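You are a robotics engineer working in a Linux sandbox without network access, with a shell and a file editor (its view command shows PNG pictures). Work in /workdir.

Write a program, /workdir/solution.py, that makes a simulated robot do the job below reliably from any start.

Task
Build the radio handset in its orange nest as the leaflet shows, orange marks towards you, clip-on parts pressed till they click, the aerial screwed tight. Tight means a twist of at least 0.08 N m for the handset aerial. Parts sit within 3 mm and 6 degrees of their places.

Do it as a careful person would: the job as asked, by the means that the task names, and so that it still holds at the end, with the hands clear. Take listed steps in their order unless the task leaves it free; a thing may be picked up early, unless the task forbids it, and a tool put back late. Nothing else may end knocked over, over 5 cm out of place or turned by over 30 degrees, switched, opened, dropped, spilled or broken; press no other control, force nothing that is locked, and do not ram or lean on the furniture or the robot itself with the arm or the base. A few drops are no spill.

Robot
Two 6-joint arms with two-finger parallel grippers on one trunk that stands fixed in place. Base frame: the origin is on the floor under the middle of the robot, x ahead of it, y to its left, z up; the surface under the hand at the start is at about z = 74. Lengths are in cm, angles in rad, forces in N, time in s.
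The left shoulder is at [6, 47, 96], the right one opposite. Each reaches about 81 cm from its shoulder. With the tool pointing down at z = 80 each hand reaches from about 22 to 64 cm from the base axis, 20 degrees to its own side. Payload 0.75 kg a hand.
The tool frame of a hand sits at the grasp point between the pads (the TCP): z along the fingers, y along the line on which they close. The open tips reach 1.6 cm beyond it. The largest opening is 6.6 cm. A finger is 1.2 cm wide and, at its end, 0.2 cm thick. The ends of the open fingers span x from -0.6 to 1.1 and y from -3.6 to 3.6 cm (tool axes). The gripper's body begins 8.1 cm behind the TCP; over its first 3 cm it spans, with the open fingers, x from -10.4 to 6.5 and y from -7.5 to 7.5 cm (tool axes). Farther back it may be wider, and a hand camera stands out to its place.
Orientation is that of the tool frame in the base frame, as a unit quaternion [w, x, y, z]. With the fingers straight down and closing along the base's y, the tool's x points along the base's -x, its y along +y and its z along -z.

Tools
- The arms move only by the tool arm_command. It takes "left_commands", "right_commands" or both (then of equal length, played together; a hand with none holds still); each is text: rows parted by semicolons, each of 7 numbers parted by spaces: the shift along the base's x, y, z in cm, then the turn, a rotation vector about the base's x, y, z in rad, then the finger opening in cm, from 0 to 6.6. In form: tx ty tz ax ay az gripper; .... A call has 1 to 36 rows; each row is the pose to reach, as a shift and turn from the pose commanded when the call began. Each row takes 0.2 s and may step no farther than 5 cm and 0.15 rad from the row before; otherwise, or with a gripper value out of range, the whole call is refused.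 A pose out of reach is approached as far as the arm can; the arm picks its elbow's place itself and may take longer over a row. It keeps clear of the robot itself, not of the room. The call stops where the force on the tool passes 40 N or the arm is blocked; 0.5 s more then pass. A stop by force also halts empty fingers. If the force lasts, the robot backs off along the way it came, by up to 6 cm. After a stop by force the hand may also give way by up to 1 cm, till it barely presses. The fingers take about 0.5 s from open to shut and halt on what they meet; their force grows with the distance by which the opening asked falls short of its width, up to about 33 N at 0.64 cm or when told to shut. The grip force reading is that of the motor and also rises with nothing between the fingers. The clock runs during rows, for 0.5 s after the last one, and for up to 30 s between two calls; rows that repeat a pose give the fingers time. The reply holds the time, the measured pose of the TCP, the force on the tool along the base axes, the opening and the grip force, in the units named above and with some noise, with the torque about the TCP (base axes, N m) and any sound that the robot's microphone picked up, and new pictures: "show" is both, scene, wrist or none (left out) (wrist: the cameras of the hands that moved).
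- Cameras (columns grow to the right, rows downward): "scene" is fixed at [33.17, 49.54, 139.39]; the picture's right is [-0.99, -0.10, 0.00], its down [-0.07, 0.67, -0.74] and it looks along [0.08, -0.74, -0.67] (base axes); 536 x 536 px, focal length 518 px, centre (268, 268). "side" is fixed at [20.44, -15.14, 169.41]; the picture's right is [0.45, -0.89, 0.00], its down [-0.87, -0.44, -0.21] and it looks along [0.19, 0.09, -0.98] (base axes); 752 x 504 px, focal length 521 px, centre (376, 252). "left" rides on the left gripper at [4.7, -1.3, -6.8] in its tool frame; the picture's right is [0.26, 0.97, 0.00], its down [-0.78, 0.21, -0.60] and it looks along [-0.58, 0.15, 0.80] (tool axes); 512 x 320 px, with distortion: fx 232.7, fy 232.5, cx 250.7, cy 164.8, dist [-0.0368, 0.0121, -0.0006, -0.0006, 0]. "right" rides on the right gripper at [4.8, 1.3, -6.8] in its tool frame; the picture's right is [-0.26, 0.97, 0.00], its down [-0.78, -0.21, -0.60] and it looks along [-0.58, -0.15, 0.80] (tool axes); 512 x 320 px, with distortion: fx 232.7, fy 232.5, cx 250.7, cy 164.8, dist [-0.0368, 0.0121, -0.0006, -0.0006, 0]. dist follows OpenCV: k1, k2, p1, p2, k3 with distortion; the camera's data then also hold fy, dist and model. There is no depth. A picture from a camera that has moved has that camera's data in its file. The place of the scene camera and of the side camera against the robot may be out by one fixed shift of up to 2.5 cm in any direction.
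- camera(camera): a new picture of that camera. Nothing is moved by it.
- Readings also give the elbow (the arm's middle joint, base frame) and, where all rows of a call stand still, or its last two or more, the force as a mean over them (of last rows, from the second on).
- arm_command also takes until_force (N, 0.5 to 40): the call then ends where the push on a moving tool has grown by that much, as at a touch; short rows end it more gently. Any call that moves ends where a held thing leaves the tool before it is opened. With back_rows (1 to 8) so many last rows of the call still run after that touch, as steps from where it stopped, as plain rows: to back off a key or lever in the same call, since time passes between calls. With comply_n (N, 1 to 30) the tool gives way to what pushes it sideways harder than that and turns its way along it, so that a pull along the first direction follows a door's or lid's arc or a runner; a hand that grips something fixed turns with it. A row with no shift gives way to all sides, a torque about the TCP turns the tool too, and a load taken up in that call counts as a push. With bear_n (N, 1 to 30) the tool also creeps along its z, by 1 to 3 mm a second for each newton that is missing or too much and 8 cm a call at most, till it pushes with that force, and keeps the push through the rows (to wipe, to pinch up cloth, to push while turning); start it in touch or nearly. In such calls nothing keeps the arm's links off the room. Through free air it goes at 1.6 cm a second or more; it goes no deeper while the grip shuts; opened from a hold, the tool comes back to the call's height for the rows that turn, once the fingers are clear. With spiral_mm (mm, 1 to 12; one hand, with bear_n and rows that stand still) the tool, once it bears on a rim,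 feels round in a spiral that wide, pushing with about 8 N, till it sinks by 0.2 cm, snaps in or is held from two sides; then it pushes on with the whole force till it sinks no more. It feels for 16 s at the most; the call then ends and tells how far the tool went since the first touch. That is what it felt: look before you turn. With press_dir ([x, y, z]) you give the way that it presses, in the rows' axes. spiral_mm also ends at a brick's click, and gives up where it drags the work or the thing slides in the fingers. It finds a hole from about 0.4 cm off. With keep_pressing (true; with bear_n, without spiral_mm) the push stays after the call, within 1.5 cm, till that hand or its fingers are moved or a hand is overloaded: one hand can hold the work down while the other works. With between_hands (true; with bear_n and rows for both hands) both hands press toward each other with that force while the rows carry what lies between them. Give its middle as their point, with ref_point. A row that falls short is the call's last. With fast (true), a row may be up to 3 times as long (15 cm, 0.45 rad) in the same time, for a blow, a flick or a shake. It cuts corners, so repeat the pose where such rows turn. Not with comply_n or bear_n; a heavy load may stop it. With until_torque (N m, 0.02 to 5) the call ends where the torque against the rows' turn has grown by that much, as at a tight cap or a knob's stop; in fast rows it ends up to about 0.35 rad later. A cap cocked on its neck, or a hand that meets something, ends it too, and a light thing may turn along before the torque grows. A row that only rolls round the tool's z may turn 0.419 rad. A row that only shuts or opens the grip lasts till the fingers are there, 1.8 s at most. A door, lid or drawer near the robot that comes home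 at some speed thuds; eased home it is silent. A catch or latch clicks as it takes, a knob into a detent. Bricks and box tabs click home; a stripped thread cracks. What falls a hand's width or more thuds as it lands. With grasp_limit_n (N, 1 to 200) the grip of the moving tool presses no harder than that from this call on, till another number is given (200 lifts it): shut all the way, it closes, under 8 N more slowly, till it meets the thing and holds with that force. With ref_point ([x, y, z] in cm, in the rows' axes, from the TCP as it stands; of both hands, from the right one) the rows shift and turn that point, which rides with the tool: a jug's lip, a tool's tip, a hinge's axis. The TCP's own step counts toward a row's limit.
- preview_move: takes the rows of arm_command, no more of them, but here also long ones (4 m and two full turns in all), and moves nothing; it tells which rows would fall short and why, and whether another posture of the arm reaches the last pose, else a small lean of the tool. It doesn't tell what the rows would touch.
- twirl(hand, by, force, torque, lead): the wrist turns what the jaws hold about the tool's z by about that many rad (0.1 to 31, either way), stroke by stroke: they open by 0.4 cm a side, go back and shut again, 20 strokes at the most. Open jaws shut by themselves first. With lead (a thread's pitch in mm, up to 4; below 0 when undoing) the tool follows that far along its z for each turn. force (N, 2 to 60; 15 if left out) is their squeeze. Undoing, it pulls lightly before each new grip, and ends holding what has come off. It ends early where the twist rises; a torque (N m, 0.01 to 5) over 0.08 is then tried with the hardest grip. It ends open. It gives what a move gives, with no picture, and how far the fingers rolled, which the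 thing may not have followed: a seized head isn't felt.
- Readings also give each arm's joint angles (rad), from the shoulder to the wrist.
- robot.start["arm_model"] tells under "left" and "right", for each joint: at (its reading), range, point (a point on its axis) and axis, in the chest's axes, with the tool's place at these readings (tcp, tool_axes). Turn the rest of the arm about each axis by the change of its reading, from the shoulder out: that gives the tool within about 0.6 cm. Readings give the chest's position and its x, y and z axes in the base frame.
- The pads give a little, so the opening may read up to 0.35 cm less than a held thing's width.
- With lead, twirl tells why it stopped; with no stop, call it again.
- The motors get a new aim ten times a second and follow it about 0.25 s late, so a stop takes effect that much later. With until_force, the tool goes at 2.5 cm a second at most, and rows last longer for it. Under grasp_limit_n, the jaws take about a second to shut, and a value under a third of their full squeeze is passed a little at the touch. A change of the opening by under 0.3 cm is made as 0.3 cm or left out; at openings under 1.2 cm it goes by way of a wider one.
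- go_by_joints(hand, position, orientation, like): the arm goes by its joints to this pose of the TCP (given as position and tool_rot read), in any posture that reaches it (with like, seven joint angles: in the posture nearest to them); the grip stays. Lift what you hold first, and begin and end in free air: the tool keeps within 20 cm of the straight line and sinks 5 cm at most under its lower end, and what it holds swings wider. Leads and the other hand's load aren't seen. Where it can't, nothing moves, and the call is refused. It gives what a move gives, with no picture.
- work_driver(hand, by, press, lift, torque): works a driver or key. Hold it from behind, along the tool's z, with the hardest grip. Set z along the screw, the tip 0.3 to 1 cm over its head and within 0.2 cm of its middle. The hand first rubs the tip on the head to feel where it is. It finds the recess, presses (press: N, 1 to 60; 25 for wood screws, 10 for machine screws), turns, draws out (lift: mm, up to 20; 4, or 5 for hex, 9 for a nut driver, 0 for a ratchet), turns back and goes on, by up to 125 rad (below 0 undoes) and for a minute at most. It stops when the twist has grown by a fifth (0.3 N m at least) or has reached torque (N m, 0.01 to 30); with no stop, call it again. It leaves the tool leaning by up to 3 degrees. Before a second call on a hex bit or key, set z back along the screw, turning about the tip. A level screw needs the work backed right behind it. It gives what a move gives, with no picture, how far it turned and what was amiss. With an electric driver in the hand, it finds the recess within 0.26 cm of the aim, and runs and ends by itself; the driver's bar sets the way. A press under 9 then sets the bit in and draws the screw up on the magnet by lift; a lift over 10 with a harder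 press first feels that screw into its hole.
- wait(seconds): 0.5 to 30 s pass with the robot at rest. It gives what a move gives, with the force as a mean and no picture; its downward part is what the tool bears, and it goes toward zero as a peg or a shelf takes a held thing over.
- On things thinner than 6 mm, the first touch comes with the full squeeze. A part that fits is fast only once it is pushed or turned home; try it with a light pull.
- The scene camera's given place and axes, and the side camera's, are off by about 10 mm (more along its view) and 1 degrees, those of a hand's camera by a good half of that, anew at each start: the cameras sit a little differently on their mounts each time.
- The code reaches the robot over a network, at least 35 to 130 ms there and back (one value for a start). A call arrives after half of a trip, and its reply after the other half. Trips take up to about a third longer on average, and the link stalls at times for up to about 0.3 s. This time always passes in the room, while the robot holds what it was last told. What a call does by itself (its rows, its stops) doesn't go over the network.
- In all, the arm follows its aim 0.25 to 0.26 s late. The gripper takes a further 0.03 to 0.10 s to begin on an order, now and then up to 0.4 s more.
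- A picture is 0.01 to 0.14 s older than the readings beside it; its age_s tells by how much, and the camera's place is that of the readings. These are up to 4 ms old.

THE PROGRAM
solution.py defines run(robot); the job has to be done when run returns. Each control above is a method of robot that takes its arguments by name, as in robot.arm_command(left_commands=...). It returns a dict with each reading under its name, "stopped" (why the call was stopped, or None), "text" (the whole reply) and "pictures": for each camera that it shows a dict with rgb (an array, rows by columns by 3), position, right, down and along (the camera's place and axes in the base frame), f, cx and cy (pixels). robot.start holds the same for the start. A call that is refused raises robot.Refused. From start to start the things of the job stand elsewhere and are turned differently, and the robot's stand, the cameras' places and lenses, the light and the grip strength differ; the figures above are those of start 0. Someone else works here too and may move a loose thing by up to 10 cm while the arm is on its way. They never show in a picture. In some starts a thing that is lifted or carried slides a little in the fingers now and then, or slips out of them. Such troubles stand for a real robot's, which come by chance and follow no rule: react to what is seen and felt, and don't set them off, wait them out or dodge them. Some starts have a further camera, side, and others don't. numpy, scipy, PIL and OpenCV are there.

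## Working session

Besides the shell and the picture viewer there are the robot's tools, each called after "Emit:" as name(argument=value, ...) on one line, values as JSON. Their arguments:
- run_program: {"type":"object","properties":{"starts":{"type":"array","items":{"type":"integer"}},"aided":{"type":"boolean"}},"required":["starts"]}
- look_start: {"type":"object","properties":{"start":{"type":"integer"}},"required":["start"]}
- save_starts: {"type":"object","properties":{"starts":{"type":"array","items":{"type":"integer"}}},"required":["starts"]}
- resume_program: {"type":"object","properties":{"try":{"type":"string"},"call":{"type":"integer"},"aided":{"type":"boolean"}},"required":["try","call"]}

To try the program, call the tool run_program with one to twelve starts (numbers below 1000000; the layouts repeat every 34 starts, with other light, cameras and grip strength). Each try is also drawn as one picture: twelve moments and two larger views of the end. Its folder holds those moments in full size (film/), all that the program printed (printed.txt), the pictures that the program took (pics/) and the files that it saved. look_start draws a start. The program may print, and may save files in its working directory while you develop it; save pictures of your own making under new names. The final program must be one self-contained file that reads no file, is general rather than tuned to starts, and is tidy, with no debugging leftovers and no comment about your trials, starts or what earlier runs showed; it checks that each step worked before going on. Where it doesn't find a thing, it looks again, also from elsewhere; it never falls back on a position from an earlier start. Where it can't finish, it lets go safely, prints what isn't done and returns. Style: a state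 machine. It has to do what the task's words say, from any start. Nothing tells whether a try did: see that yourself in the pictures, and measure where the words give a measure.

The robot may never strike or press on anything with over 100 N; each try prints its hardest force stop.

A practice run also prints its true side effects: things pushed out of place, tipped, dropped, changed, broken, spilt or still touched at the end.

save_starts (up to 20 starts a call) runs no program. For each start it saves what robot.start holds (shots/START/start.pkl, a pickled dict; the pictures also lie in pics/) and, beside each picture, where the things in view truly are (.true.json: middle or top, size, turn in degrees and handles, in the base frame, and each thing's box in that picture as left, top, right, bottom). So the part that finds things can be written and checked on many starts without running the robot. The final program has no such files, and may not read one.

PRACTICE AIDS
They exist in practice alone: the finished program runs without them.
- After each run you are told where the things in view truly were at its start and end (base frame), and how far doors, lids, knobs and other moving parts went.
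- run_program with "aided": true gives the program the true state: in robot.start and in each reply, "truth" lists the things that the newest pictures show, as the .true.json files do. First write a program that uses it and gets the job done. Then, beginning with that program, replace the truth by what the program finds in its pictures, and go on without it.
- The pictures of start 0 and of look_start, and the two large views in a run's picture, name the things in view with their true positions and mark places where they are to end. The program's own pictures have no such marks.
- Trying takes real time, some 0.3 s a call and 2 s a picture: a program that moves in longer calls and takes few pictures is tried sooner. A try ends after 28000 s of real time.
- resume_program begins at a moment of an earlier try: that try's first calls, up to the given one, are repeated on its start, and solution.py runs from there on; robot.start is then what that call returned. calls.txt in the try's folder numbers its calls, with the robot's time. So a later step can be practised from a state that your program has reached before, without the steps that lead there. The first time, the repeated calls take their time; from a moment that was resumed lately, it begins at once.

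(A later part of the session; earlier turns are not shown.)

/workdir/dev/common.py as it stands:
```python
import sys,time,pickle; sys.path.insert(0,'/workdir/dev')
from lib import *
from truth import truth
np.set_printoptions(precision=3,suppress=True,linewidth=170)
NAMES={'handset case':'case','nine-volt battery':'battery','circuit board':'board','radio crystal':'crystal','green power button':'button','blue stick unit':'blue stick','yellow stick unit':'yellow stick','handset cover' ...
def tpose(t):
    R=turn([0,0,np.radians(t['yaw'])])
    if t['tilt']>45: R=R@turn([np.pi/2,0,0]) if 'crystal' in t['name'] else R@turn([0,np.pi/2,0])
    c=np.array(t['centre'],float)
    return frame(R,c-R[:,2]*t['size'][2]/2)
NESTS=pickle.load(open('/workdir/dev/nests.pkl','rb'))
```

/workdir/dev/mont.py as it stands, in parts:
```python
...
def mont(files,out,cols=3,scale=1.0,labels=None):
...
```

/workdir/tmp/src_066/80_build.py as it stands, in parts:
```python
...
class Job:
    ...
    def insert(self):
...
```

```bash
cd /workdir; cat src/70_work.py
```

```text
# ---------------------------------------------------------------- taking parts up and fitting them


def note(*words):
    print(*words)


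def bell(offset, spread):
    return np.exp(-0.5 * (offset / spread) ** 2) / spread


class Seeker:
    """Where to set a part down next, given where it has been blocked and how the arm tends to miss."""

    SPAN = np.linspace(-0.4, 0.4, 41)
    PLACES = np.stack(np.meshgrid(SPAN, SPAN), -1)

    def __init__(self, doubt):
        far = np.linalg.norm(self.PLACES, axis=-1)
        self.chances = bell(far, doubt) + 0.15 * bell(far, 2.5 * doubt)
        self.drift, self.wanted = np.zeros(2), np.zeros(2)

    def aim(self):
        self.wanted = self.PLACES.reshape(-1, 2)[cv2.GaussianBlur(self.chances, (0, 0), 2.2).argmax()]
        return self.wanted - self.drift

    def landed(self, place):
        self.drift += 0.5 * np.clip(place - self.wanted, -0.2, 0.2)

    def blocked(self, place):
        self.chances *= 1 - 0.85 * np.exp(-(np.linalg.norm(self.PLACES - place, axis=-1) / 0.08) ** 4)


class Worker(Looker):
    """What the hands can do with a part."""

    def __init__(self, robot):
        super().__init__(robot)
        self.pad_gives = []

    def reach_for(self, hand, part, move):
        """Brings the open fingers round a part, with a last look on the way; gives the tool's goal."""
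        view = hand.travel(part.pose @ move.reach @ shift(z=-STANDOFF), self.scene.relief(), move.opening, look=True)
        if self.see(view, part) < 0.35:
            part.doubted = True
            raise Setback(f'the {part.name} is not where it was')
        goal, relief = part.pose @ move.reach, self.scene.relief(without=[part])
        if not np.isfinite(hand.postures(goal[None])[1] + relief.crowding(goal[None], move.grasp.width, move.opening - 0.3, 0.0)):
            raise Setback(f'there is no room to take the {part.name} so')
        hand.glide(goal @ shift(z=-0.7), 1.2)
        hand.learn(goal @ shift(z=-0.7))
        hand.glide(goal, hand.SLOW)
        hand.settle(goal, 0.15, tries=2)
        if np.linalg.norm(hand.miss(goal)) > 0.7:
            hand.arm.lost, part.sure = True, False
            raise Setback(f'the fingers do not get round the {part.name}')
        return goal

    def take(self, hand, part, move):
        """Grips a part. The crystal's two long sides look alike; if the grip shows them swapped, it is let go again."""
        goal, grasp = self.reach_for(hand, part, move), move.grasp
        note('   miss', hand.miss(goal).round(2))
        hand.grip(0.0, grasp.hold.squeeze)
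        give = grasp.width - hand.arm.width
        note('   width', hand.arm.width, 'of', grasp.width, 'miss', hand.miss(goal).round(2), hand.arm.reply[hand.side + '_gripper_force'])
        missed = not -0.2 < give < min(0.45, 0.7 * grasp.width)
        swapped = (part.name == 'crystal' and grasp.width > 1 and not missed
                   and (hand.arm.width + np.median(self.pad_gives or 0.11) > 1.35) != (grasp.width > 1.35))
        if missed or swapped:
            hand.grip(move.opening)
            if swapped:
                part.local, part.ends_alike = part.local @ part.about_middle(ON_EDGE), True
            self.scene.put(part, self.scene.nest, part.pose, spreads(part.pose, np.eye(3), 0.04, 0.15))
            part.sure = self.see(hand.glide(hand.pose @ shift(z=-STANDOFF), look=True), part) > 0.4 and swapped
            if missed:
                raise Setback(f'the fingers did not close on the {part.name}')
            return False
        if part.name in ('case', 'battery', 'board'):
            self.pad_gives.append(give)
        pose = nudge(hand.pose, gap(hand.pose, goal) * [0, 1, 0, 1, 0, 1]) @ inverse(grasp.pose)
        self.scene.put(part, hand, pose, np.zeros((6, 6)))
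        hand.load, hand.held_width, hand.load_shares = part, hand.arm.width, []
        hand.may_have_slid(1.0)
        return True

    def lift(self, hand):
        self.see(hand.glide(raised(hand.pose, 1.5), look=True), hand.load)

    def tool_for(self, hand, target, like):
        """The tool pose, nearest to like, at which the load lies at the target."""
        part = hand.load
        return part.nearest(target, like @ part.local) @ inverse(part.local)

    def let_go(self, hand, play, bearing=0.0):
        """Opens the fingers with the arm at ease, or still bearing down a little, lest it pull a clip open as it springs back."""
        hand.arm.lean = np.zeros(6)
        hand.press(TIP * Z, bearing)
        hand.grip(min(WIDEST, hand.arm.width + 0.2 + 2 * play))
        hand.load = None

    def put_down(self, hand, move):
        part = hand.load
        view = hand.travel(raised(self.tool_for(hand, move.target, move.drop), 1.5), self.scene.relief(), look=True)
        hand.may_have_slid(0.5)
        self.see(view, part)
        goal = self.tool_for(hand, move.target, move.drop)
        hand.glide(raised(goal, -0.15), hand.SLOW)
        note('   miss', hand.miss(goal).round(2))
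        pose = part.pose
        self.let_go(hand, PLAY)
        self.scene.lay(part, pose)
        part.sure = self.see(hand.glide(hand.pose @ shift(z=-STANDOFF), look=True), part) > 0.4 and not part.faint

    def put_aside(self, hand, grasp):
        """Lays the load down as it is held, where it is easiest to take on to its seat from."""
        part, relief = hand.load, self.scene.relief()
        held = Planner(part, [hand], 0.5, [Grasp(inverse(part.local), grasp.width, grasp.hold, 0.0)])
        steady = part.rests + (UPSIDE_DOWN,) * (part.name == 'crystal')
        for (rests, height), homes in product(((steady, 0.0), (steady, 0.3), (steady, 0.7), ([part.pose[:3, :3]], 1.2)), held.HOMES):
            moves = [move for stop in held.stops(relief, homes, rests, height) if np.isfinite((move := held.link(stop, stop)).cost)]
            if moves:
                break
        else:
            raise Setback(f'there is nowhere to lay the {part.name} down')
        onward = Planner(part, list(self.hands.values()))
        seat = onward.rate(self.scene.seat_of(part), relief, seat=True)
        self.put_down(hand, min(moves, key=lambda move: move.cost / 2 + min(onward.link(onward.rate(move.target, relief), seat).cost, 30)))

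    def turn_over(self, hand, grasp):
        """Takes out a crystal that will not click, and lays it down to be fitted by its other end."""
        hand.load.stands_on_its_head()
        hand.may_have_slid(1.5)
        self.see(hand.glide(raised(hand.pose, 2.5), look=True), hand.load)
        self.put_aside(hand, grasp)

    def hover(self, hand, goal):
        """The lowest pose over the goal in which hand and load are well clear of all things."""
        return raised(goal, max(0, 1.1 - self.scene.relief().headroom(goal[None], hand.points(), 0.8)[0]))

    def vantage(self, hand, goal):
        """A pose near the goal from which the camera sees the load's host, and the load against a ground that is unlike it."""
        part, view = hand.load, hand.blank(hand.arm.width)
        host, across = self.scene.named[part.host], unit(goal[:3, 1] * [1, 1, 0])
        held = visible_edges(view, part.shape, view.sees(part)).points
        choices = []
        for x, y in ((0, 0), (0, 4), (0, -4), (0, 6), (0, -6), (3, 0), (-3, 0), (5, 0), (-5, 0)):
            pose = self.hover(hand, shift(*(y * across + x * np.cross(Z, across))) @ goal)
            camera = pose @ hand.calibration.mount
            back = inverse(camera)
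            screens = [(body.shape, back @ (pose @ body.local if body is part else body.pose))
                       for body in self.scene.others(view, host) if body is part or body.fitted]
            worth = min(len(visible_edges(view, host.shape, back @ host.pose, screens).index), 200)
            if part.name == 'button' and len(held):
                eye, points = apply(inverse(host.pose), camera[:3, 3]), apply(inverse(host.pose) @ pose @ part.local, held)
                worth -= 150 * host.shape.hides(eye, eye + 4 * (points - eye)).mean()
            choices.append((worth - 8 * np.linalg.norm((pose - goal)[:3, 3]) - 20 * hand.postures(pose[None], 0)[1][0], pose))
        return max(choices, key=lambda choice: choice[0])[1]

    def line_up(self, hand, move):
        """Looks at the load and its host, and brings the load to just over its seat."""
        part = hand.load

        def above():
            return raised(self.tool_for(hand, self.scene.seat_of(part) @ shift(x=part.slack / 2), move.drop), part.entry + 0.85)

        spot = self.vantage(hand, above())
        note('   vantage', (spot - above())[:3, 3].round(1))
        view = hand.travel(spot, self.scene.relief(), look=True)
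        hand.may_have_slid(0.6)
        self.see(view, part)
        hover = self.hover(hand, above())
        if np.linalg.norm((hover - hand.pose)[:2, 3]) > 1:
            over = line(hand.pose, hover, 12)
            top = max(self.hover(hand, pose)[2, 3] for pose in over)
            way = [over[0], *(raised(pose, top - pose[2, 3]) for pose in over), hover]
            self.see(hand.run(hand.joints_along(way), 1.5, look=True), part)
        height = hand.miss(above())[2]
        if height > 1:
            hand.glide(self.hover(hand, above()))
            view = hand.glide(above(), 0.8, look=height > 2.5)
            if view:
                self.see(view, part)
        if len(hand.load_shares) > 1 and max(hand.load_shares) < 0.4 and len(part.mishaps) < 4 and not part.faint:
            raise Setback(f'the {part.name} does not lie in the fingers as it should')
        return raised(above(), -part.entry - 0.85)

    def peck(self, hand, goal, seeker):
        """Sets the load down lightly at the most promising place; gives how far from its seat it rests, and how far it slid."""
        part = hand.load
        foot = part.local[:3, 3]
        hand.land(shift(*seeker.aim()) @ raised(goal, part.entry - 0.15), 1.0)
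        first = hand.miss(goal, foot)
        seeker.landed(first[:2])
        if first[2] > part.entry + 0.6 or np.linalg.norm(first[:2]) > 1.0:
            raise Setback(f'the {part.name} is held up well short of its seat')
        hand.press(foot, 10)
        note('   peck', seeker.wanted.round(2), first.round(2), hand.miss(goal, foot).round(2), hand.arm.force, hand.arm.clicked, hand.arm.width)
        miss = hand.miss(goal, foot)
        return miss, np.linalg.norm((miss - first)[:2])

    def seek(self, hand, move):
        """Tries place after place till the load sinks in and, if it can be pressed hard enough, clicks."""
        part = hand.load
        foot = part.local[:3, 3]
        hand.arm.clicked = False
        for doubt, pecks in ((0.05, 7), (0.08, 14)):
            goal, seeker, highest = self.line_up(hand, move), Seeker(doubt), -np.inf
            if move.grasp.hold.squeeze < FULL_SQUEEZE:
                hand.grip(0.0)
            hand.held_width = hand.arm.width
            for _ in range(pecks):
                miss, slide = self.peck(hand, goal, seeker)
                highest = max(highest, min(miss[2], part.entry + 0.3))
                sunk = miss[2] < max(0.75 * part.entry, highest - 0.2)
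                if part.joint == 'loose' and sunk and (miss[2] < 0.12 or np.linalg.norm(miss[:2]) < 0.15):
                    return self.take_up_slack(hand)
                if part.joint == 'thread' and sunk:
                    part.caught = True
                    return
                if part.joint == 'clip' and (sunk and slide < 0.32 or hand.arm.clicked):
                    if self.clip(hand, goal, foot, (16, 22, 27) if part.faint else (16, 22, 28, 33), 0.3) or hand.wedged:
                        return
                    end = hand.miss(goal, foot)
                    if end[2] < (0.2 if part.faint else -0.08) and np.linalg.norm((end - miss)[:2]) < 0.4:
                        return
                seeker.blocked(miss[:2])
        raise Setback(f'the {part.name} does not go in')

    def take_up_slack(self, hand):
        """Slides a load that has slack in its pocket up to the wall at its seat."""
        part = hand.load
        if part.slack:
            hand.press(part.local[:3, 3], 7, -8 * part.pose[:3, 0])

    def clip(self, hand, goal, point, forces, most_slide=np.inf):
        """Presses ever harder till a click is heard, unless the point goes too deep or slides off, or the fingers are wedged."""
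        start = hand.miss(goal, point)
        for force in forces:
            miss = hand.miss(goal, point)
            if hand.arm.clicked or hand.wedged or miss[2] < -0.35 or np.linalg.norm((miss - start)[:2]) > most_slide:
                break
            hand.press(point, force)
            note('   press', force, hand.miss(goal, point).round(2), hand.arm.force, hand.arm.clicked)
        return hand.arm.clicked

    def sweep(self, hand, pose, axis):
        """The turns of the tool about the axis between which a stroke is to run, clockwise from above."""
        angles = np.linspace(-2, 2, 41)
        tools = np.array([spun(pose, angle, axis) for angle in angles])
        joints, cost = hand.postures(tools, 3)
        cost += 0.01 * np.abs(angles)
        cost[np.abs(joints - np.unwrap(joints, axis=0) - (joints - np.unwrap(joints, axis=0))[20]).max(axis=1) > 1] = np.inf
        cost[np.isinf(self.scene.relief().crowding(tools, hand.arm.width, hand.arm.width + 0.9))] += 10
        low = high = 20
        while high - low < 14 and min(cost[low - 1], cost[high + 1]) < max(cost[20] + 1, 2 if high - low > 6 else 9):
            low, high = (low - 1, high) if cost[low - 1] <= cost[high + 1] else (low, high + 1)
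        if high - low < 3:
            raise Setback(f'the {hand.side} hand has no room to turn')
        return angles[high], angles[low]

    def screw(self, hand):
        """Runs the load down stroke by stroke, and ends with short, firm ones; tells whether it was felt to be tight.

        Each stroke bears down, to keep the handset in its nest, and balks where the twist stops it or has grown. Jolts in the
        nest inch the battery along: the fingers shut from one side and turn drawing to the other, so that it keeps to its wall.
        """
        part, arm = hand.load, hand.arm
        pose, foot = hand.pose, part.local[:3, 3]
        axis, width, way = apply(pose, foot), arm.width, self.scene.named['case'].pose[:3, 0]
        first, last = self.sweep(hand, pose, axis)
        note('   sweep', first, last)
        start, firm, balks, trim, free = 0.0, False, 0, 0.15 * Z, []
        while part.turned < THREAD + 12:
            before, force = raised(pose, hand.miss(pose, foot)[2]), -14 * Z if firm else -8 * Z - 3 * way
            hand.press(foot, -force[2])
            arm.send(hand.orbit(before, axis, start, last, force), 0.0, until_torque=0.14 + 0.04 * balks * (part.turned < THREAD))
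            reached = rotvec(hand.pose[:3, :3] @ pose[:3, :3].T)[2]
            part.turned += start - reached
            felt = np.r_[hand.miss(pose, foot)[:2], arm.reply[hand.side + '_ft_torque'][2]]
            change = felt - np.median(free[-5:], axis=0) if len(free) > 1 else np.zeros(3)
            balked = bool(arm.reply['stopped']) or change[2] > 0.09 or part.turned > THREAD and np.linalg.norm(change[:2]) > 0.3
            note('   stroke', round(start - reached, 2), round(part.turned, 1), felt.round(2), change.round(2), hand.miss(before, foot)[2].round(2), arm.force, 'firm' * int(firm), 'balked' * int(balked))
            balks = balks + 1 if balked and firm else 0
            if balks >= (2 if part.turned > THREAD + 0.8 else 4):
                return True
            if not (firm or balked) and start - reached > 0.2:
                free.append(felt)
            firm = balked or part.turned + first - last > THREAD + 0.2
            start, aside = (min(first, last + 0.7), 0 * way) if firm else (first, 0.15 * way)
            ahead = aside + trim + 0.4 * firm * Z
            still, back = arm.aim_for(arm.joints, 0), hand.orbit(shift(*ahead) @ pose, axis + ahead, reached, start)
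            arm.send([still, still, *back, back[-1]], [0.0] + [width + 0.85] * (len(back) + 2))
            trim = trim if firm else np.clip(trim - 0.4 * (hand.miss(pose, foot) - aside), -0.5, 0.6)
            note('   back', hand.miss(pose, foot).round(2))
            hand.settle(shift(*aside) @ spun(pose, start, axis), 0.2, foot, tries=4)
            hand.grip(0.0, 25 if firm else 13)
            note('   grip', hand.miss(pose, foot).round(2))
            if abs(arm.width - width) > 0.2:
                raise Setback(f'the fingers lost the {part.name}')
        return False

    def leave(self, hand):
        """Lets go of the load where it is, and looks at it from a little higher."""
        part = hand.load
        pose = part.nearest(self.scene.seat_of(part), part.pose)
        spread = (0.005, 0.04) if hand.arm.clicked else (0.03, 0.15)
        self.let_go(hand, SEAT_PLAY, 8.0 * hand.arm.clicked)
        self.scene.put(part, self.scene.nest, pose, spreads(pose, np.eye(3), *spread))
        part.sure = False
        self.see(hand.glide(raised(hand.pose, 3.0), look=True), part)
        if hand.arm.lost:
            hand.arm.regain()
        note('   seated off', self.scene.offset(part).round(2))

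    def push(self, hand, part, tries=3):
        """Presses the part down with the shut fingers till it clicks; each new try makes up for how far the last one slid."""
        spot = {'cover': (-1.6, 0.4, COVER_TOP), 'board': (-1, -0.3, BOARD_TOP)}.get(part.name)
        place = apply(part.pose, spot) if spot else np.r_[part.middle[:2], apply(part.pose, part.shape.hull)[:, 2].max()]
        cost, goal, tip = hand.touching(place, self.scene.relief(without=[part]))
        if np.isinf(cost):
            raise Setback(f'there is no room to press on the {part.name}')
        note('   push', cost.round(1), np.degrees(np.arcsin(goal[2, 0])).round())
        hand.travel(raised(goal, 2.0), self.scene.relief(), 0.0)
        trim = np.zeros(2)
        for _ in range(tries):
            hand.land(shift(*trim) @ goal, 1.0)
            note('   landed', hand.miss(goal, tip).round(2))
            if self.clip(hand, goal, tip, (14, 21, 27, 33)) or hand.miss(goal, tip)[2] < -0.35:
                break
            trim = np.clip(trim - 0.8 * hand.miss(goal, tip)[:2], -0.3, 0.3)
        hand.glide(raised(hand.pose, 2.0))

    def sits(self, part):
        """Whether a part that has just been let go is seen at its seat, at once or at a closer look."""
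        views = []
        while True:
            offset = self.scene.offset(part)
            if self.last_share > 0.4 and np.linalg.norm(offset[:3]) < 0.07 and np.linalg.norm(offset[3:] * [1, 1, 0.5]) < 0.22:
                sighting = self.finder.compare([self.last_view, *views[:-1]], part, [part.pose])
                note('   sits', round(sighting.merit, 2), round(sighting.lead, 2), part.alike(sighting.pose, part.pose))
                if part.joint == 'thread' or sighting.lead > 0.08 or len(views) == 2:
                    return part.joint == 'thread' or sighting.lead < 0.08 or part.alike(sighting.pose, part.pose)
            if len(views) == 2:
                return False
            views.append(self.close_look(part, part.pose, views))
            self.see(views[-1], part)

    def missing(self, parts):
        """Those of these fitted parts that cannot be seen at their seats."""
        views = []
        while parts and len(views) < 4:
            views.append(self.close_look(parts[0], parts[0].pose, views))
            shares = self.scene.take_in(views[-1])
            note('   review', ' '.join(f'{other.name}:{share:.2f}' for other, share in shares.items()))
            parts = [part for part in parts if shares.get(part, 0) < 0.3]
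        return parts

    def set_down(self, hand):
        """As a last resort: lowers the load on to whatever is under it and lets go."""
        if hand.holding:
            part = hand.load
            with suppress(Setback):
                hand.glide(raised(hand.pose, -self.scene.relief().headroom(hand.pose[None], hand.points(), 0.1)[0]), 0.3)
            self.scene.lose(part)
            self.let_go(hand, PLAY)
            hand.glide(raised(hand.pose, 5.0))

    def come_free(self, hand, move):
        """After a setback: leaves the hand empty and clear of all things."""
        part = hand.load
        if part and part.caught:
            self.leave(hand)
            if self.last_share < 0.3:
                self.scene.lose(part)
        elif part and not hand.holding:
            hand.load = None
            self.scene.lose(part)
        if self.scene.nest.known and self.scene.relief().headroom(hand.pose[None], hand.points(), 1.0)[0] < 3:
            hand.glide(raised(hand.pose, 3.0))
        if hand.arm.lost:
            hand.arm.regain()
        if hand.load:
            self.put_aside(hand, move.grasp)
            part.sure = False
```

```bash
cd /workdir; cat src/80_build.py; ls runs/067_start1006/pics | sed -n '120,260p' | tr '\n' ' '
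```

```text
# ---------------------------------------------------------------- the job


class Step(Enum):
    SURVEY = auto()
    CHOOSE = auto()
    SEARCH = auto()
    LOCATE = auto()
    PLAN = auto()
    PICK = auto()
    LAY = auto()
    INSERT = auto()
    TURN_OVER = auto()
    SCREW = auto()
    RELEASE = auto()
    PRESS = auto()
    VERIFY = auto()
    REVIEW = auto()
    PRESS_AGAIN = auto()
    RECOVER = auto()
    FINISH = auto()
    DONE = auto()


class Job:
    """The state machine. Each step is a method that gives the next step, or raises a setback."""

    MOST_SETBACKS, MOST_PICKS, MOST_SEARCHES, MOST_DEAD_ENDS = 40, 16, 6, 6

    def __init__(self, robot):
        self.robot, self.worker = robot, Worker(robot)
        self.scene, self.foreman = self.worker.scene, Foreman(self.worker.scene, self.worker.hands)
        self.part = self.move = self.hand = None
        self.surveyed = self.last_move = self.home = self.tight = self.undone_clip = self.misfit = False
        self.setbacks = self.recoveries = self.dead_ends = self.failed_picks = 0
        self.picks, self.searches, self.unclipped = Counter(), Counter(), []

    def advance(self, step):
        try:
            return getattr(self, step.name.lower())()
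        except (Setback, self.robot.Refused) as trouble:
            print(f'Setback in {step.name}: {trouble}')
            self.setbacks += 1
            self.misfit |= step is Step.INSERT and self.hand.holding
            if step in (Step.PICK, Step.INSERT, Step.SCREW):
                self.part.mishaps.append(self.part.pose @ self.move.reach if step is Step.PICK else self.hand.pose)
            return Step.RECOVER if self.setbacks < self.MOST_SETBACKS else Step.FINISH

    def survey(self):
        worker = self.worker
        for hand in worker.hands.values():
            hand.arm.regain()
        views = [view for side in SIDES for view in worker.calibrate(side)]
        bench = worker.finder.region()
        worker.pick_out(worker.look_over(bench, 24, views, 12), self.scene.parts, bench)
        self.surveyed = True
        return Step.CHOOSE

    def choose(self):
        """What has to be found out before the next move. A part that is not due yet may stay lost for now."""
        loose = self.foreman.loose()
        if self.unclipped:
            return Step.PRESS_AGAIN
        if not loose or self.misfit or any(hand.arm.popped for hand in self.worker.hands.values()):
            return Step.REVIEW
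        for self.part in loose:
            if self.part.known and self.part.doubted:
                return Step.LOCATE
        self.part = loose[0]
        if self.picks[self.part] >= self.MOST_PICKS or not self.part.known and self.searches[self.part] >= self.MOST_SEARCHES:
            return Step.FINISH
        if not self.part.known or any(not part.known and self.searches[part] < 2 for part in loose):
            return Step.SEARCH
        return Step.PLAN if self.part.sure else Step.LOCATE

    def search(self):
        lost = [part for part in self.foreman.loose() if not part.known]
        self.searches.update(lost)
        self.worker.search(lost, max(self.searches[part] for part in lost))
        self.worker.false_leads = [(part, place) for part, place in self.worker.false_leads if part.known]
        return Step.CHOOSE

    def locate(self):
        part = self.part
        if self.worker.inspect(part):
            self.searches[part] = 0
            part.caught &= np.linalg.norm(self.scene.offset(part) * [3, 3, 0, 1, 1, 0.3]) < 0.6
        else:
            self.give_up_place(f'The {part.name} is not where it was thought to be.')
        return Step.CHOOSE

    def give_up_place(self, reason):
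        """The part is to be sought anew, and first elsewhere."""
        print(reason)
        self.worker.false_leads.append((self.part, self.part.middle))
        self.scene.lose(self.part)
        self.failed_picks = 0

    def plan(self):
        self.part, moves = self.foreman.next_moves({part for part, count in self.picks.items() if count > 3})
        note('   plan', self.part.name, [(move.side, round(float(move.cost), 1), round(float(np.degrees(np.arcsin(move.drop[2, 0]))))) for move in moves])
        self.dead_ends += not moves
        if self.dead_ends >= self.MOST_DEAD_ENDS:
            return Step.FINISH
        if (not moves or self.failed_picks >= 3) and self.part.merit < 0.58:
            self.give_up_place(f'The {self.part.name} cannot be taken from where it seems to be.')
            return Step.CHOOSE
        if not moves:
            return Step.LOCATE
        self.move, self.last_move = moves[0], len(moves) == 1
        return Step.PICK if self.part.sure else Step.LOCATE

    def pick(self):
        self.picks[self.part] += 1
        self.failed_picks += 1
        self.hand = self.worker.hands[self.move.side]
        if not self.worker.take(self.worker.use(self.move.side), self.part, self.move):
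            return Step.CHOOSE
        self.failed_picks = 0
        if self.part.caught:
            return Step.SCREW
        self.worker.lift(self.hand)
        return Step.INSERT if self.last_move else Step.LAY

    def lay(self):
        self.worker.put_down(self.hand, self.move)
        return Step.CHOOSE

    def insert(self):
        self.home = False
        try:
            self.worker.seek(self.hand, self.move)
        except Setback:
            if not (self.hand.holding and self.hand.arm.clicked):
                raise
        self.home = self.part.joint == 'loose' or self.part.joint == 'clip' and self.hand.arm.clicked
        return Step.TURN_OVER if self.part.name == 'crystal' and not (self.home or self.hand.wedged) else Step.RELEASE

    def turn_over(self):
        self.worker.turn_over(self.hand, self.move.grasp)
        return Step.CHOOSE

    def screw(self):
        self.tight, self.home = self.worker.screw(self.hand), True
        return Step.RELEASE

    def release(self):
        """A thread that has only caught is gripped anew, in the way that is best for turning."""
        self.worker.leave(self.hand)
        return Step.VERIFY if self.home else Step.CHOOSE if self.part.caught else Step.PRESS

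    def press(self):
        try:
            self.worker.push(self.hand, self.part)
        except Setback:
            if not self.hand.arm.clicked:
                raise
            self.worker.come_free(self.hand, self.move)
        self.home = self.hand.arm.clicked
        if self.part.name == 'crystal' and not self.home:
            self.part.stands_on_its_head()
            self.part.sure = True
            return Step.CHOOSE
        return Step.VERIFY

    def verify(self):
        """A click shows that a clip is home; any other part has to be seen at its seat."""
        part = self.part
        part.fitted = self.home and (part.joint == 'clip' or self.worker.sits(part))
        if not part.fitted:
            part.sure = False
            raise Setback(f'the {part.name} is not home')
        print(f'The {part.name} is fitted.')
        return Step.CHOOSE

    def review(self):
        """Looks the handset over: at the end, when a part would not go in, and after a pop, which tells of a clip come undone."""
        self.misfit = False
        missing, popped = self.worker.missing(self.scene.exposed), False
        for hand in self.worker.hands.values():
            popped, hand.arm.popped = popped or hand.arm.popped, False
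        for part in missing:
            print(f'The {part.name} is no longer at its seat.')
            self.scene.lose(part)
        if popped and not missing:
            clips = [part for part in self.scene.exposed if part.joint == 'clip']
            self.unclipped, self.undone_clip = clips[-1:] + clips, True
        return Step.CHOOSE if self.unclipped or self.foreman.loose() else Step.FINISH

    def press_again(self):
        """Presses on one clip after the other, the last one fitted first and last, till the one that came undone clicks."""
        self.hand.arm.clicked = False
        self.worker.push(self.worker.use(self.hand.side), self.unclipped.pop())
        if self.hand.arm.clicked:
            self.unclipped, self.undone_clip = [], False
        return Step.CHOOSE

    def recover(self):
        self.recoveries += 1
        for hand in self.worker.hands.values():
            if self.recoveries > 2:
                self.worker.set_down(hand)
            self.worker.come_free(hand, self.move)
        self.recoveries = 0
        return Step.CHOOSE if self.surveyed else Step.SURVEY

    def finish(self):
        worker = self.worker
        for side, hand in worker.hands.items():
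            for action in (lambda: worker.come_free(hand, self.move), lambda: worker.set_down(hand), lambda: worker.park(side)):
                with suppress(Setback, self.robot.Refused):
                    action()
        undone = [part.name for part in self.foreman.loose()]
        if undone:
            print(f'Not fitted: {", ".join(undone)}.')
        elif not self.tight:
            print('All parts are fitted, but the aerial was not felt to be tight.')
        elif self.undone_clip:
            print('All parts are fitted, but a clip that came undone was not heard to click again.')
        else:
            print('The handset is built.')
        return Step.DONE


def run(robot):
    job, step = Job(robot), Step.SURVEY
    while step is not Step.DONE:
        step = job.advance(step)
159_left.png 162_right.json 162_right.png 164_right.json 164_right.png 169_right.json 169_right.png 170_right.json 170_right.png 174_right.json 174_right.png 176_left.json 176_left.png 181_left.json 181_left.png 182_left.json 182_left.png 189_left.json 189_left.png 190_left.json 190_left.png 193_right.json 193_right.png 197_right.json 197_right.png 198_right.json 198_right.png 208_right.json 208_right.png 210_left.json 210_left.png 213_left.json 213_left.png 217_left.json 217_left.png 218_left.json 218_left.png 220_left.json 220_left.png 221_left.json 221_left.png 222_left.json 222_left.png 224_left.json 224_left.png 225_left.json 225_left.png 226_left.json 226_left.png 227_left.json 227_left.png 229_left.json 229_left.png 230_left.json 230_left.png 231_left.json 231_left.png 232_left.json 232_left.png 233_left.json 233_left.png 234_left.json 234_left.png 236_left.json 236_left.png 239_right.json 239_right.png 240_right.json 240_right.png 241_right.json 241_right.png 242_right.json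 242_right.png 245_left.json 245_left.png 246_left.json 246_left.png 247_left.json 247_left.png 248_left.json 248_left.png 250_left.json 250_left.png 252_left.json 252_left.png 253_left.json 253_left.png 255_right.json 255_right.png 256_right.json 256_right.png 257_right.json 257_right.png 258_right.json 258_right.png 260_right.json 260_right.png 261_right.json 261_right.png 263_left.json 263_left.png 264_left.json 264_left.png 265_left.json 265_left.png 267_left.json 267_left.png 268_left.json 268_left.png 269_left.json 269_left.png 270_left.json 270_left.png 271_left.json 271_left.png 273_left.json 273_left.png 275_right.json 275_right.png 276_right.json 276_right.png 277_right.json 277_right.png 280_left.json 280_left.png 281_left.json 281_left.png 282_left.json 282_left.png 286_left.json 286_left.png 287_left.json 287_left.png 289_left.json 289_left.png 295_left.json 295_left.png 299_left.json 299_left.png 300_left.json 300_left.png 
```

```bash
cd /workdir; cat dev/show.py; sed -n '145,224p' runs/067_start1006/calls.txt | awk '{printf "%s:%s ", $1,$2}'; echo; ls runs/067_start1006/pics | grep png | sed -n '40,80p' | tr '\n' ' '; cat dev/harness.py
```

```text
from common import *
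import viz,glob
from PIL import Image
from mont import mont
def loadv(run,k):
    d=pickle.load(open(f'/workdir/runs/{run}/v{k:03d}.pkl','rb'))
    import json
    f=min(glob.glob(f'/workdir/runs/{run}/pics/*_{d["side"]}.json'),key=lambda f:np.abs(np.subtract(json.load(open(f))['position'],d['meta']['position'])).sum()+1e-4*abs(int(f.split('/')[-1].split('_')[0])-1.1*k))[:-4]+'png'
    v=View({**d['meta'],'rgb':np.array(Image.open(f).convert('RGB'))});block_fingers(v,d['mount'],d['width']);return d,v
SH={'nest':nest_shape(),**{p.name:p.shape for p in kit()}}
def draw(d,v,s=2,key='post',crop=None):
    it=[(SH[n],P,[(SH[m],Q) for m,Q in d[key].items() if m!=n and apply(Q,SH[m].hull)[:,2].min()>.5]) for n,P in d[key].items() if d['merits'].get(n) is not None]
    return viz.overlay(v,it,s,crop)
if __name__=='__main__':
    a=sys.argv[1:];raw='raw' in a;zoom='zoom' in a;ks=[int(x) for x in a[1:] if x.isdigit()];ims=[]
    for k in ks:
        d,v=loadv(a[0],k);s=3 if zoom else 1.5 if len(ks)<=4 else 1
        crop=(150,50,360,230) if zoom else None
        im=viz.overlay(v,[],s,crop) if raw else draw(d,v,s,'prior' if 'prior' in a else 'post',crop=crop);ims.append(im)
    mont(ims,'/workdir/tmp/a.png',2 if len(ks)<=4 else 3,labels=[str(k) for k in ks])
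145:541.6 146:542.8 147:543.7 148:544.9 149:554.7 150:558.8 151:559.9 152:561.1 153:562.2 154:563.4 155:565.2 156:566.6 157:570.7 158:577.5 159:584.3 160:586.3 161:587.5 162:588.5 163:589.7 164:598.0 165:601.8 166:602.9 167:604.7 168:605.9 169:607.0 170:608.2 171:609.3 172:610.6 173:612.0 174:619.8 175:625.0 176:636.4 177:637.7 178:641.8 179:643.0 180:644.4 181:645.6 182:650.9 183:651.7 184:654.2 185:664.7 186:670.0 187:676.6 188:694.1 189:699.6 190:733.9 191:739.0 192:744.0 193:747.4 194:750.7 195:759.2 196:762.3 197:770.3 198:771.4 199:776.6 200:783.1 201:809.3 202:815.8 203:821.5 204:828.0 205:832.2 206:855.0 207:860.5 208:895.9 209:901.3 210:909.6 211:912.4 212:915.6 213:922.2 214:925.4 215:930.8 216:934.3 217:953.6 218:959.9 219:965.3 220:971.8 221:976.0 222:1001.1 223:1006.6 224:1041.7 
100_left.png 102_right.png 103_right.png 105_right.png 112_right.png 113_right.png 118_right.png 120_right.png 124_right.png 126_right.png 127_right.png 129_left.png 134_left.png 135_left.png 143_left.png 144_left.png 146_left.png 151_left.png 153_left.png 154_left.png 159_left.png 162_right.png 164_right.png 169_right.png 170_right.png 174_right.png 176_left.png 181_left.png 182_left.png 189_left.png 190_left.png 193_right.png 197_right.png 198_right.png 208_right.png 210_left.png 213_left.png 217_left.png 218_left.png 220_left.png 221_left.png import sys,os; sys.path.insert(0,'/workdir/dev')
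from common import *
import lib,traceback,builtins
def _note(*w):
    with open('notes.txt','a') as f: print(*w,file=f)
lib.note=note=_note
lib.print=lambda *w:(_note('>>',*w),builtins.print(*w) if 'fitted.' not in w[0] else None)
class Tap:
    def __init__(s,robot,n=0,start=None): s._r=robot;s.n=n;s.start=start or robot.start;s.Refused=robot.Refused;s.truth={};s.t=0;s.grab(robot.start)
    def grab(s,r):
        s.t=r.get('t',s.t)
        for t in r.get('truth') or []:
            if t['name'] in NAMES: s.truth[NAMES[t['name']]]=t
    def __getattr__(s,k):
        f=getattr(s._r,k)
        def g(**a):
            try: r=f(**a)
            except s.Refused as e: s.n+=1;note('   REFUSED',e);raise
            s.n+=1;s.grab(r)
            with open('replies.txt','a') as f_: print('#',s.n,k,{x:y for x,y in a.items() if 'commands' not in x},'\n'+'\n'.join(l for l in r['text'].split('\n') if not l.startswith(('chest','truth')))[:1500],file=f_)
            with open('bat.txt','a') as f_:
                tr={NAMES.get(t['name']):t for t in r.get('truth') or []}
                if 'case' in tr: print(s.n,round(s.t,1),k[:4],*[(*tr[n]['centre'],tr[n]['yaw'],tr[n]['tilt']) for n in('case','battery') if n in tr],file=f_)
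            if r.get('stopped'): note('   STOP',r['stopped'][:90])
            if r.get('heard'): note('   HEARD',r['heard'])
            return r
        return g
SHAPES={'nest':nest_shape(),**{p.name:p.shape for p in kit()}}
def save(job,step,tag):
    ids={id(b.shape):b.name for b in job.scene.named.values()};ids[id(job.robot)]='robot';ids.update({id(h.arm.reply):'reply' for h in job.worker.hands.values()})
    class P(pickle.Pickler):
        def persistent_id(s,o): return ids.get(id(o))
    with open(f'ck_{tag}.pkl','wb') as f: P(f).dump((job,step.name,job.robot.truth))
def load(path,robot):
    class U(pickle.Unpickler):
        def persistent_load(s,k): return robot if k=='robot' else robot._r.start if k=='reply' else SHAPES[k]
    job,step,tr=U(open(path,'rb')).load()
    for p in [Body('nest',SHAPES['nest'],2,(UPRIGHT,)),*kit()]:
        b=job.scene.named[p.name]
        for k,v in p.__dict__.items():
            if k in('seat','entry','holds','slack','faint','clear_share') or k not in b.__dict__: b.__dict__[k]=v
    job.__dict__.setdefault('recoveries',0);job.__dict__.setdefault('misfit',False);job.__dict__.setdefault('tight',False);job.__dict__.setdefault('undone_clip',False);job.__dict__.setdefault('dead_ends',0);job.__dict__.setdefault('failed_picks',0);job.scene.nest.fitted=True;job.__dict__.setdefault('unclipped',[]);[(h.arm.__dict__.setdefault('popped',False),h.__dict__.setdefault('load_shares',[])) for h in job.worker.hands.values()]
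    robot.truth={**tr,**robot.truth};return job,Step[step]
TAP=[None]
_take=Scene.take_in
def take_in(self,view,only=None):
    pri={b.name:view.sees(b) for b in self.others(view,None)}
    m=_take(self,view,only)
    if TAP[0]:
        pickle.dump(dict(joints=view.joints,side=view.hand.side,mount=view.hand.calibration.mount,width=view.width,cam=view.pose,prior=pri,post={b.name:view.sees(b) for b in self.others(view,None)},merits={b.name:x for b,x in m.items()},held=view.hand.load and view.hand.load.name,meta=view.meta),open('v%03d.pkl'%view.call,'wb'))
        note('   [v%03d]'%view.call)
    return m
Scene.take_in=take_in
_init=HandView.__init__
def init(self,picture,hand,width): _init(self,picture,hand,width);self.meta={k:v for k,v in picture.items() if k!='rgb'};self.call=TAP[0].n if TAP[0] else 0
HandView.__init__=init
def versus(job):
    out=[]
    for p in job.scene.parts:
        t=job.robot.truth.get(p.name)
        if t and p.known: out.append('%s %s'%(p.name,(p.middle-t['centre']).round(1)))
        else: out.append(p.name+' ?')
    note('   vs truth',' '.join(out))
def play(robot,run=None,call=0,until=None,step=None):
    if run:
        src=f'/workdir/runs/{run}';robot=Tap(robot,call,pickle.load(open(src+'/start.pkl','rb')));job,at=load(f'{src}/ck_{call}.pkl',robot)
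    else:
        robot=Tap(robot);job,at=Job(robot),Step.SURVEY
    step=Step[step] if step else at
    pickle.dump(robot.start,open('start.pkl','wb'));TAP[0]=robot
    while step is not Step.DONE:
        if step.name!='CHOOSE': note('==',step.name,job.part.name if job.part else '','call',robot.n,'t',round(robot.t),'cpu',round(time.process_time()))
        if step.name not in('PLAN','VERIFY'): save(job,step,robot.n)
        if until and until(job,step): break
        before=step
        try: step=job.advance(step)
        except Exception: note(traceback.format_exc());builtins.print('CRASH',traceback.format_exc()[-200:]);return
        if before.name=='SURVEY': versus(job)
        if before.name=='VERIFY' and (t:=robot.truth.get(job.part.name)): note('   truth',t['centre'],t['yaw'],t['tilt'])
```

```bash
cd /workdir; cat dev/mont.py; cat > dev/pm.py <<'E'
import sys,glob
from PIL import Image
sys.path.insert(0,'/workdir/dev')
from mont import mont
import numpy as np
run=sys.argv[1];ks=[int(x) for x in sys.argv[2:]]
fs=[f for k in ks for f in sorted(glob.glob(f'/workdir/runs/{run}/pics/{k:03d}_*.png'))]
mont([np.array(Image.open(f).convert('RGB')) for f in fs],'/workdir/tmp/a.png',3,labels=[f.split('/')[-1] for f in fs])
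E
python dev/pm.py 067_start1006 174 176 181 182 189 190 193 197 198 208 210 213
```

```text
import sys,cv2,numpy as np
def mont(files,out,cols=3,scale=1.0,labels=None):
    ims=[cv2.imread(f) if isinstance(f,str) else f for f in files]
    ims=[cv2.resize(i,None,fx=scale,fy=scale,interpolation=cv2.INTER_AREA if scale<1 else cv2.INTER_CUBIC) for i in ims]
    H=max(i.shape[0] for i in ims);W=max(i.shape[1] for i in ims)
    rows=(len(ims)+cols-1)//cols
    o=np.zeros((rows*H,cols*W,3),np.uint8)
    for k,i in enumerate(ims):
        r,c=divmod(k,cols)
        o[r*H:r*H+i.shape[0],c*W:c*W+i.shape[1]]=i
        lab=labels[k] if labels else (files[k][-28:] if isinstance(files[k],str) else str(k))
        cv2.putText(o,lab,(c*W+3,r*H+12),cv2.FONT_HERSHEY_SIMPLEX,0.42,(0,255,255),1,cv2.LINE_AA)
    cv2.imwrite(out,o)
if __name__=='__main__':
    mont(sys.argv[4:],sys.argv[1],int(sys.argv[2]),float(sys.argv[3]))
```

View /workdir/tmp/a.png

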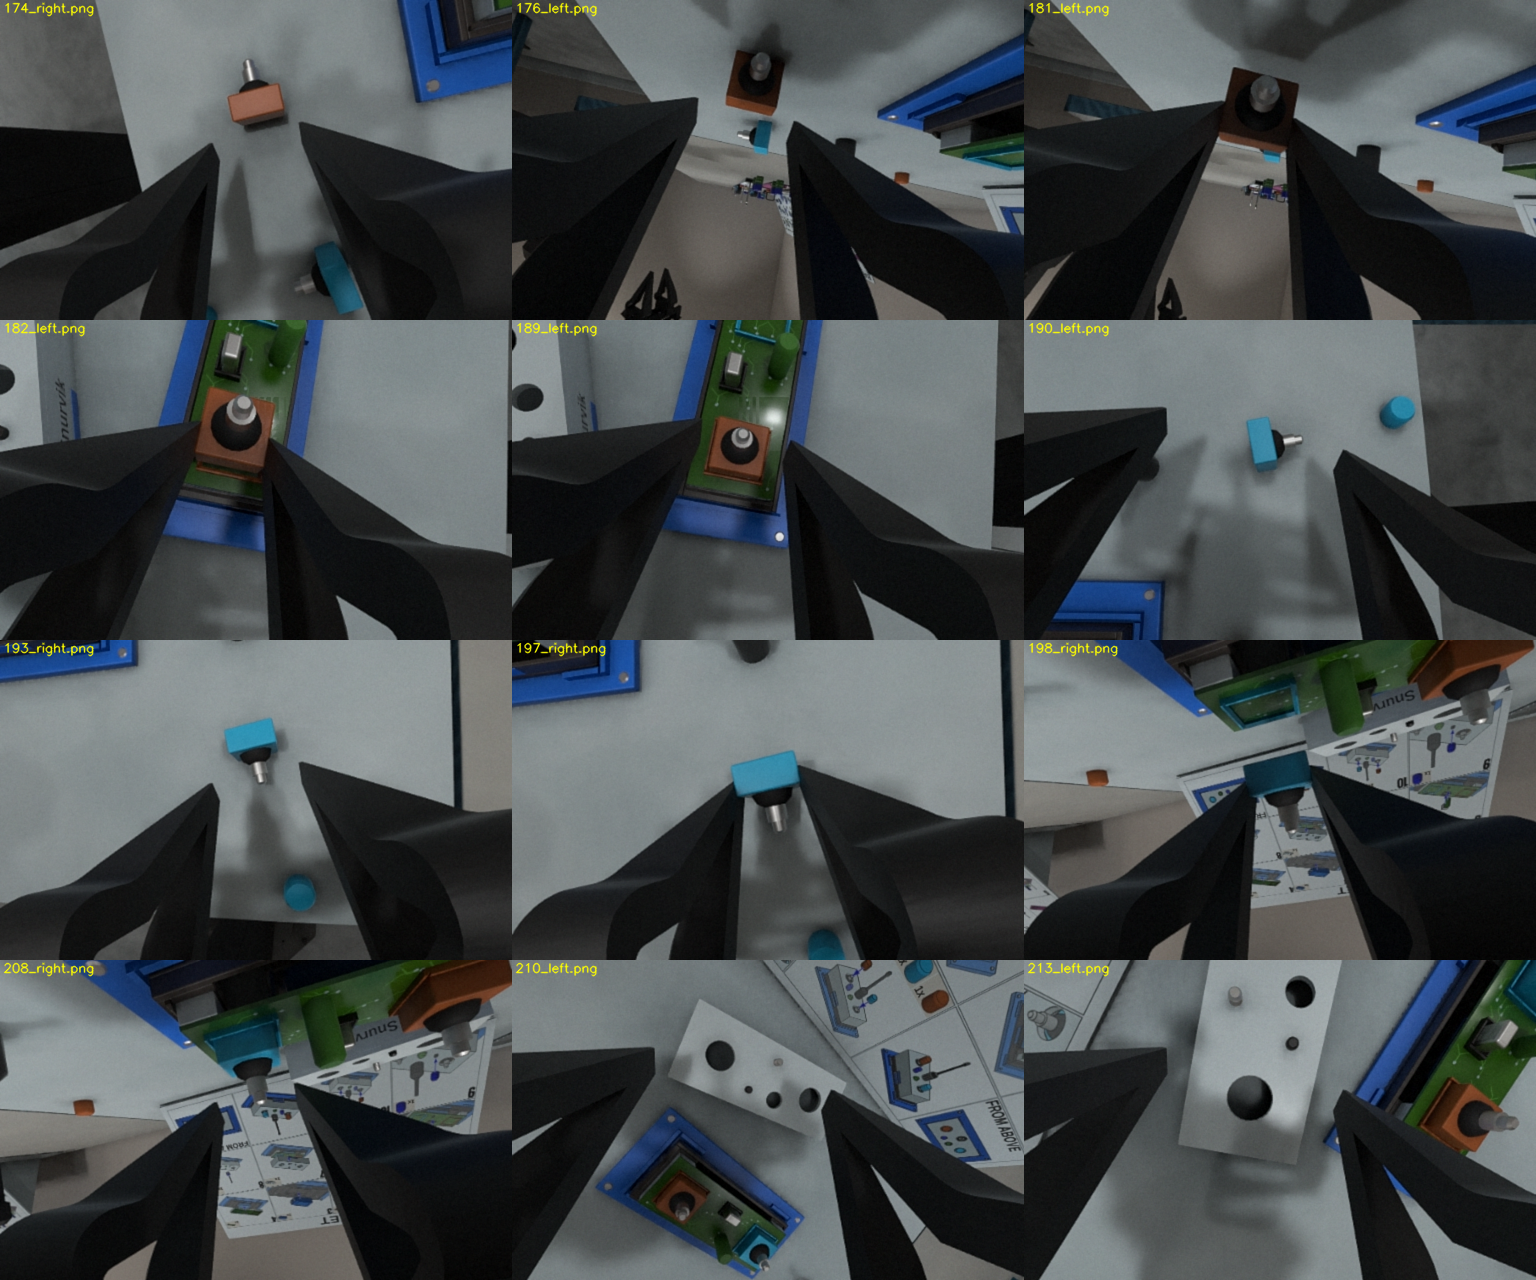

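```bash
cd /workdir; sed -i "s/np.array(Image.open(f).convert('RGB')) for f in fs/f for f in fs/" dev/pm.py; python dev/pm.py 067_start1006 217 218 220 221 222 224 225 229 233 234 236 239; ls runs/067_start1006/pics | grep png | sed -n '115,150p' | tr '\n' ' '
```

```text
269_left.png 270_left.png 271_left.png 273_left.png 275_right.png 276_right.png 277_right.png 280_left.png 281_left.png 282_left.png 286_left.png 287_left.png 289_left.png 295_left.png 299_left.png 300_left.png 301_left.png 302_left.png 303_left.png 305_left.png 306_left.png 307_left.png 308_left.png 310_left.png 311_left.png 312_left.png 313_left.png 314_left.png 316_right.png 317_right.png 319_left.png 321_left.png 322_left.png 323_left.png 324_left.png 325_left.png 
```

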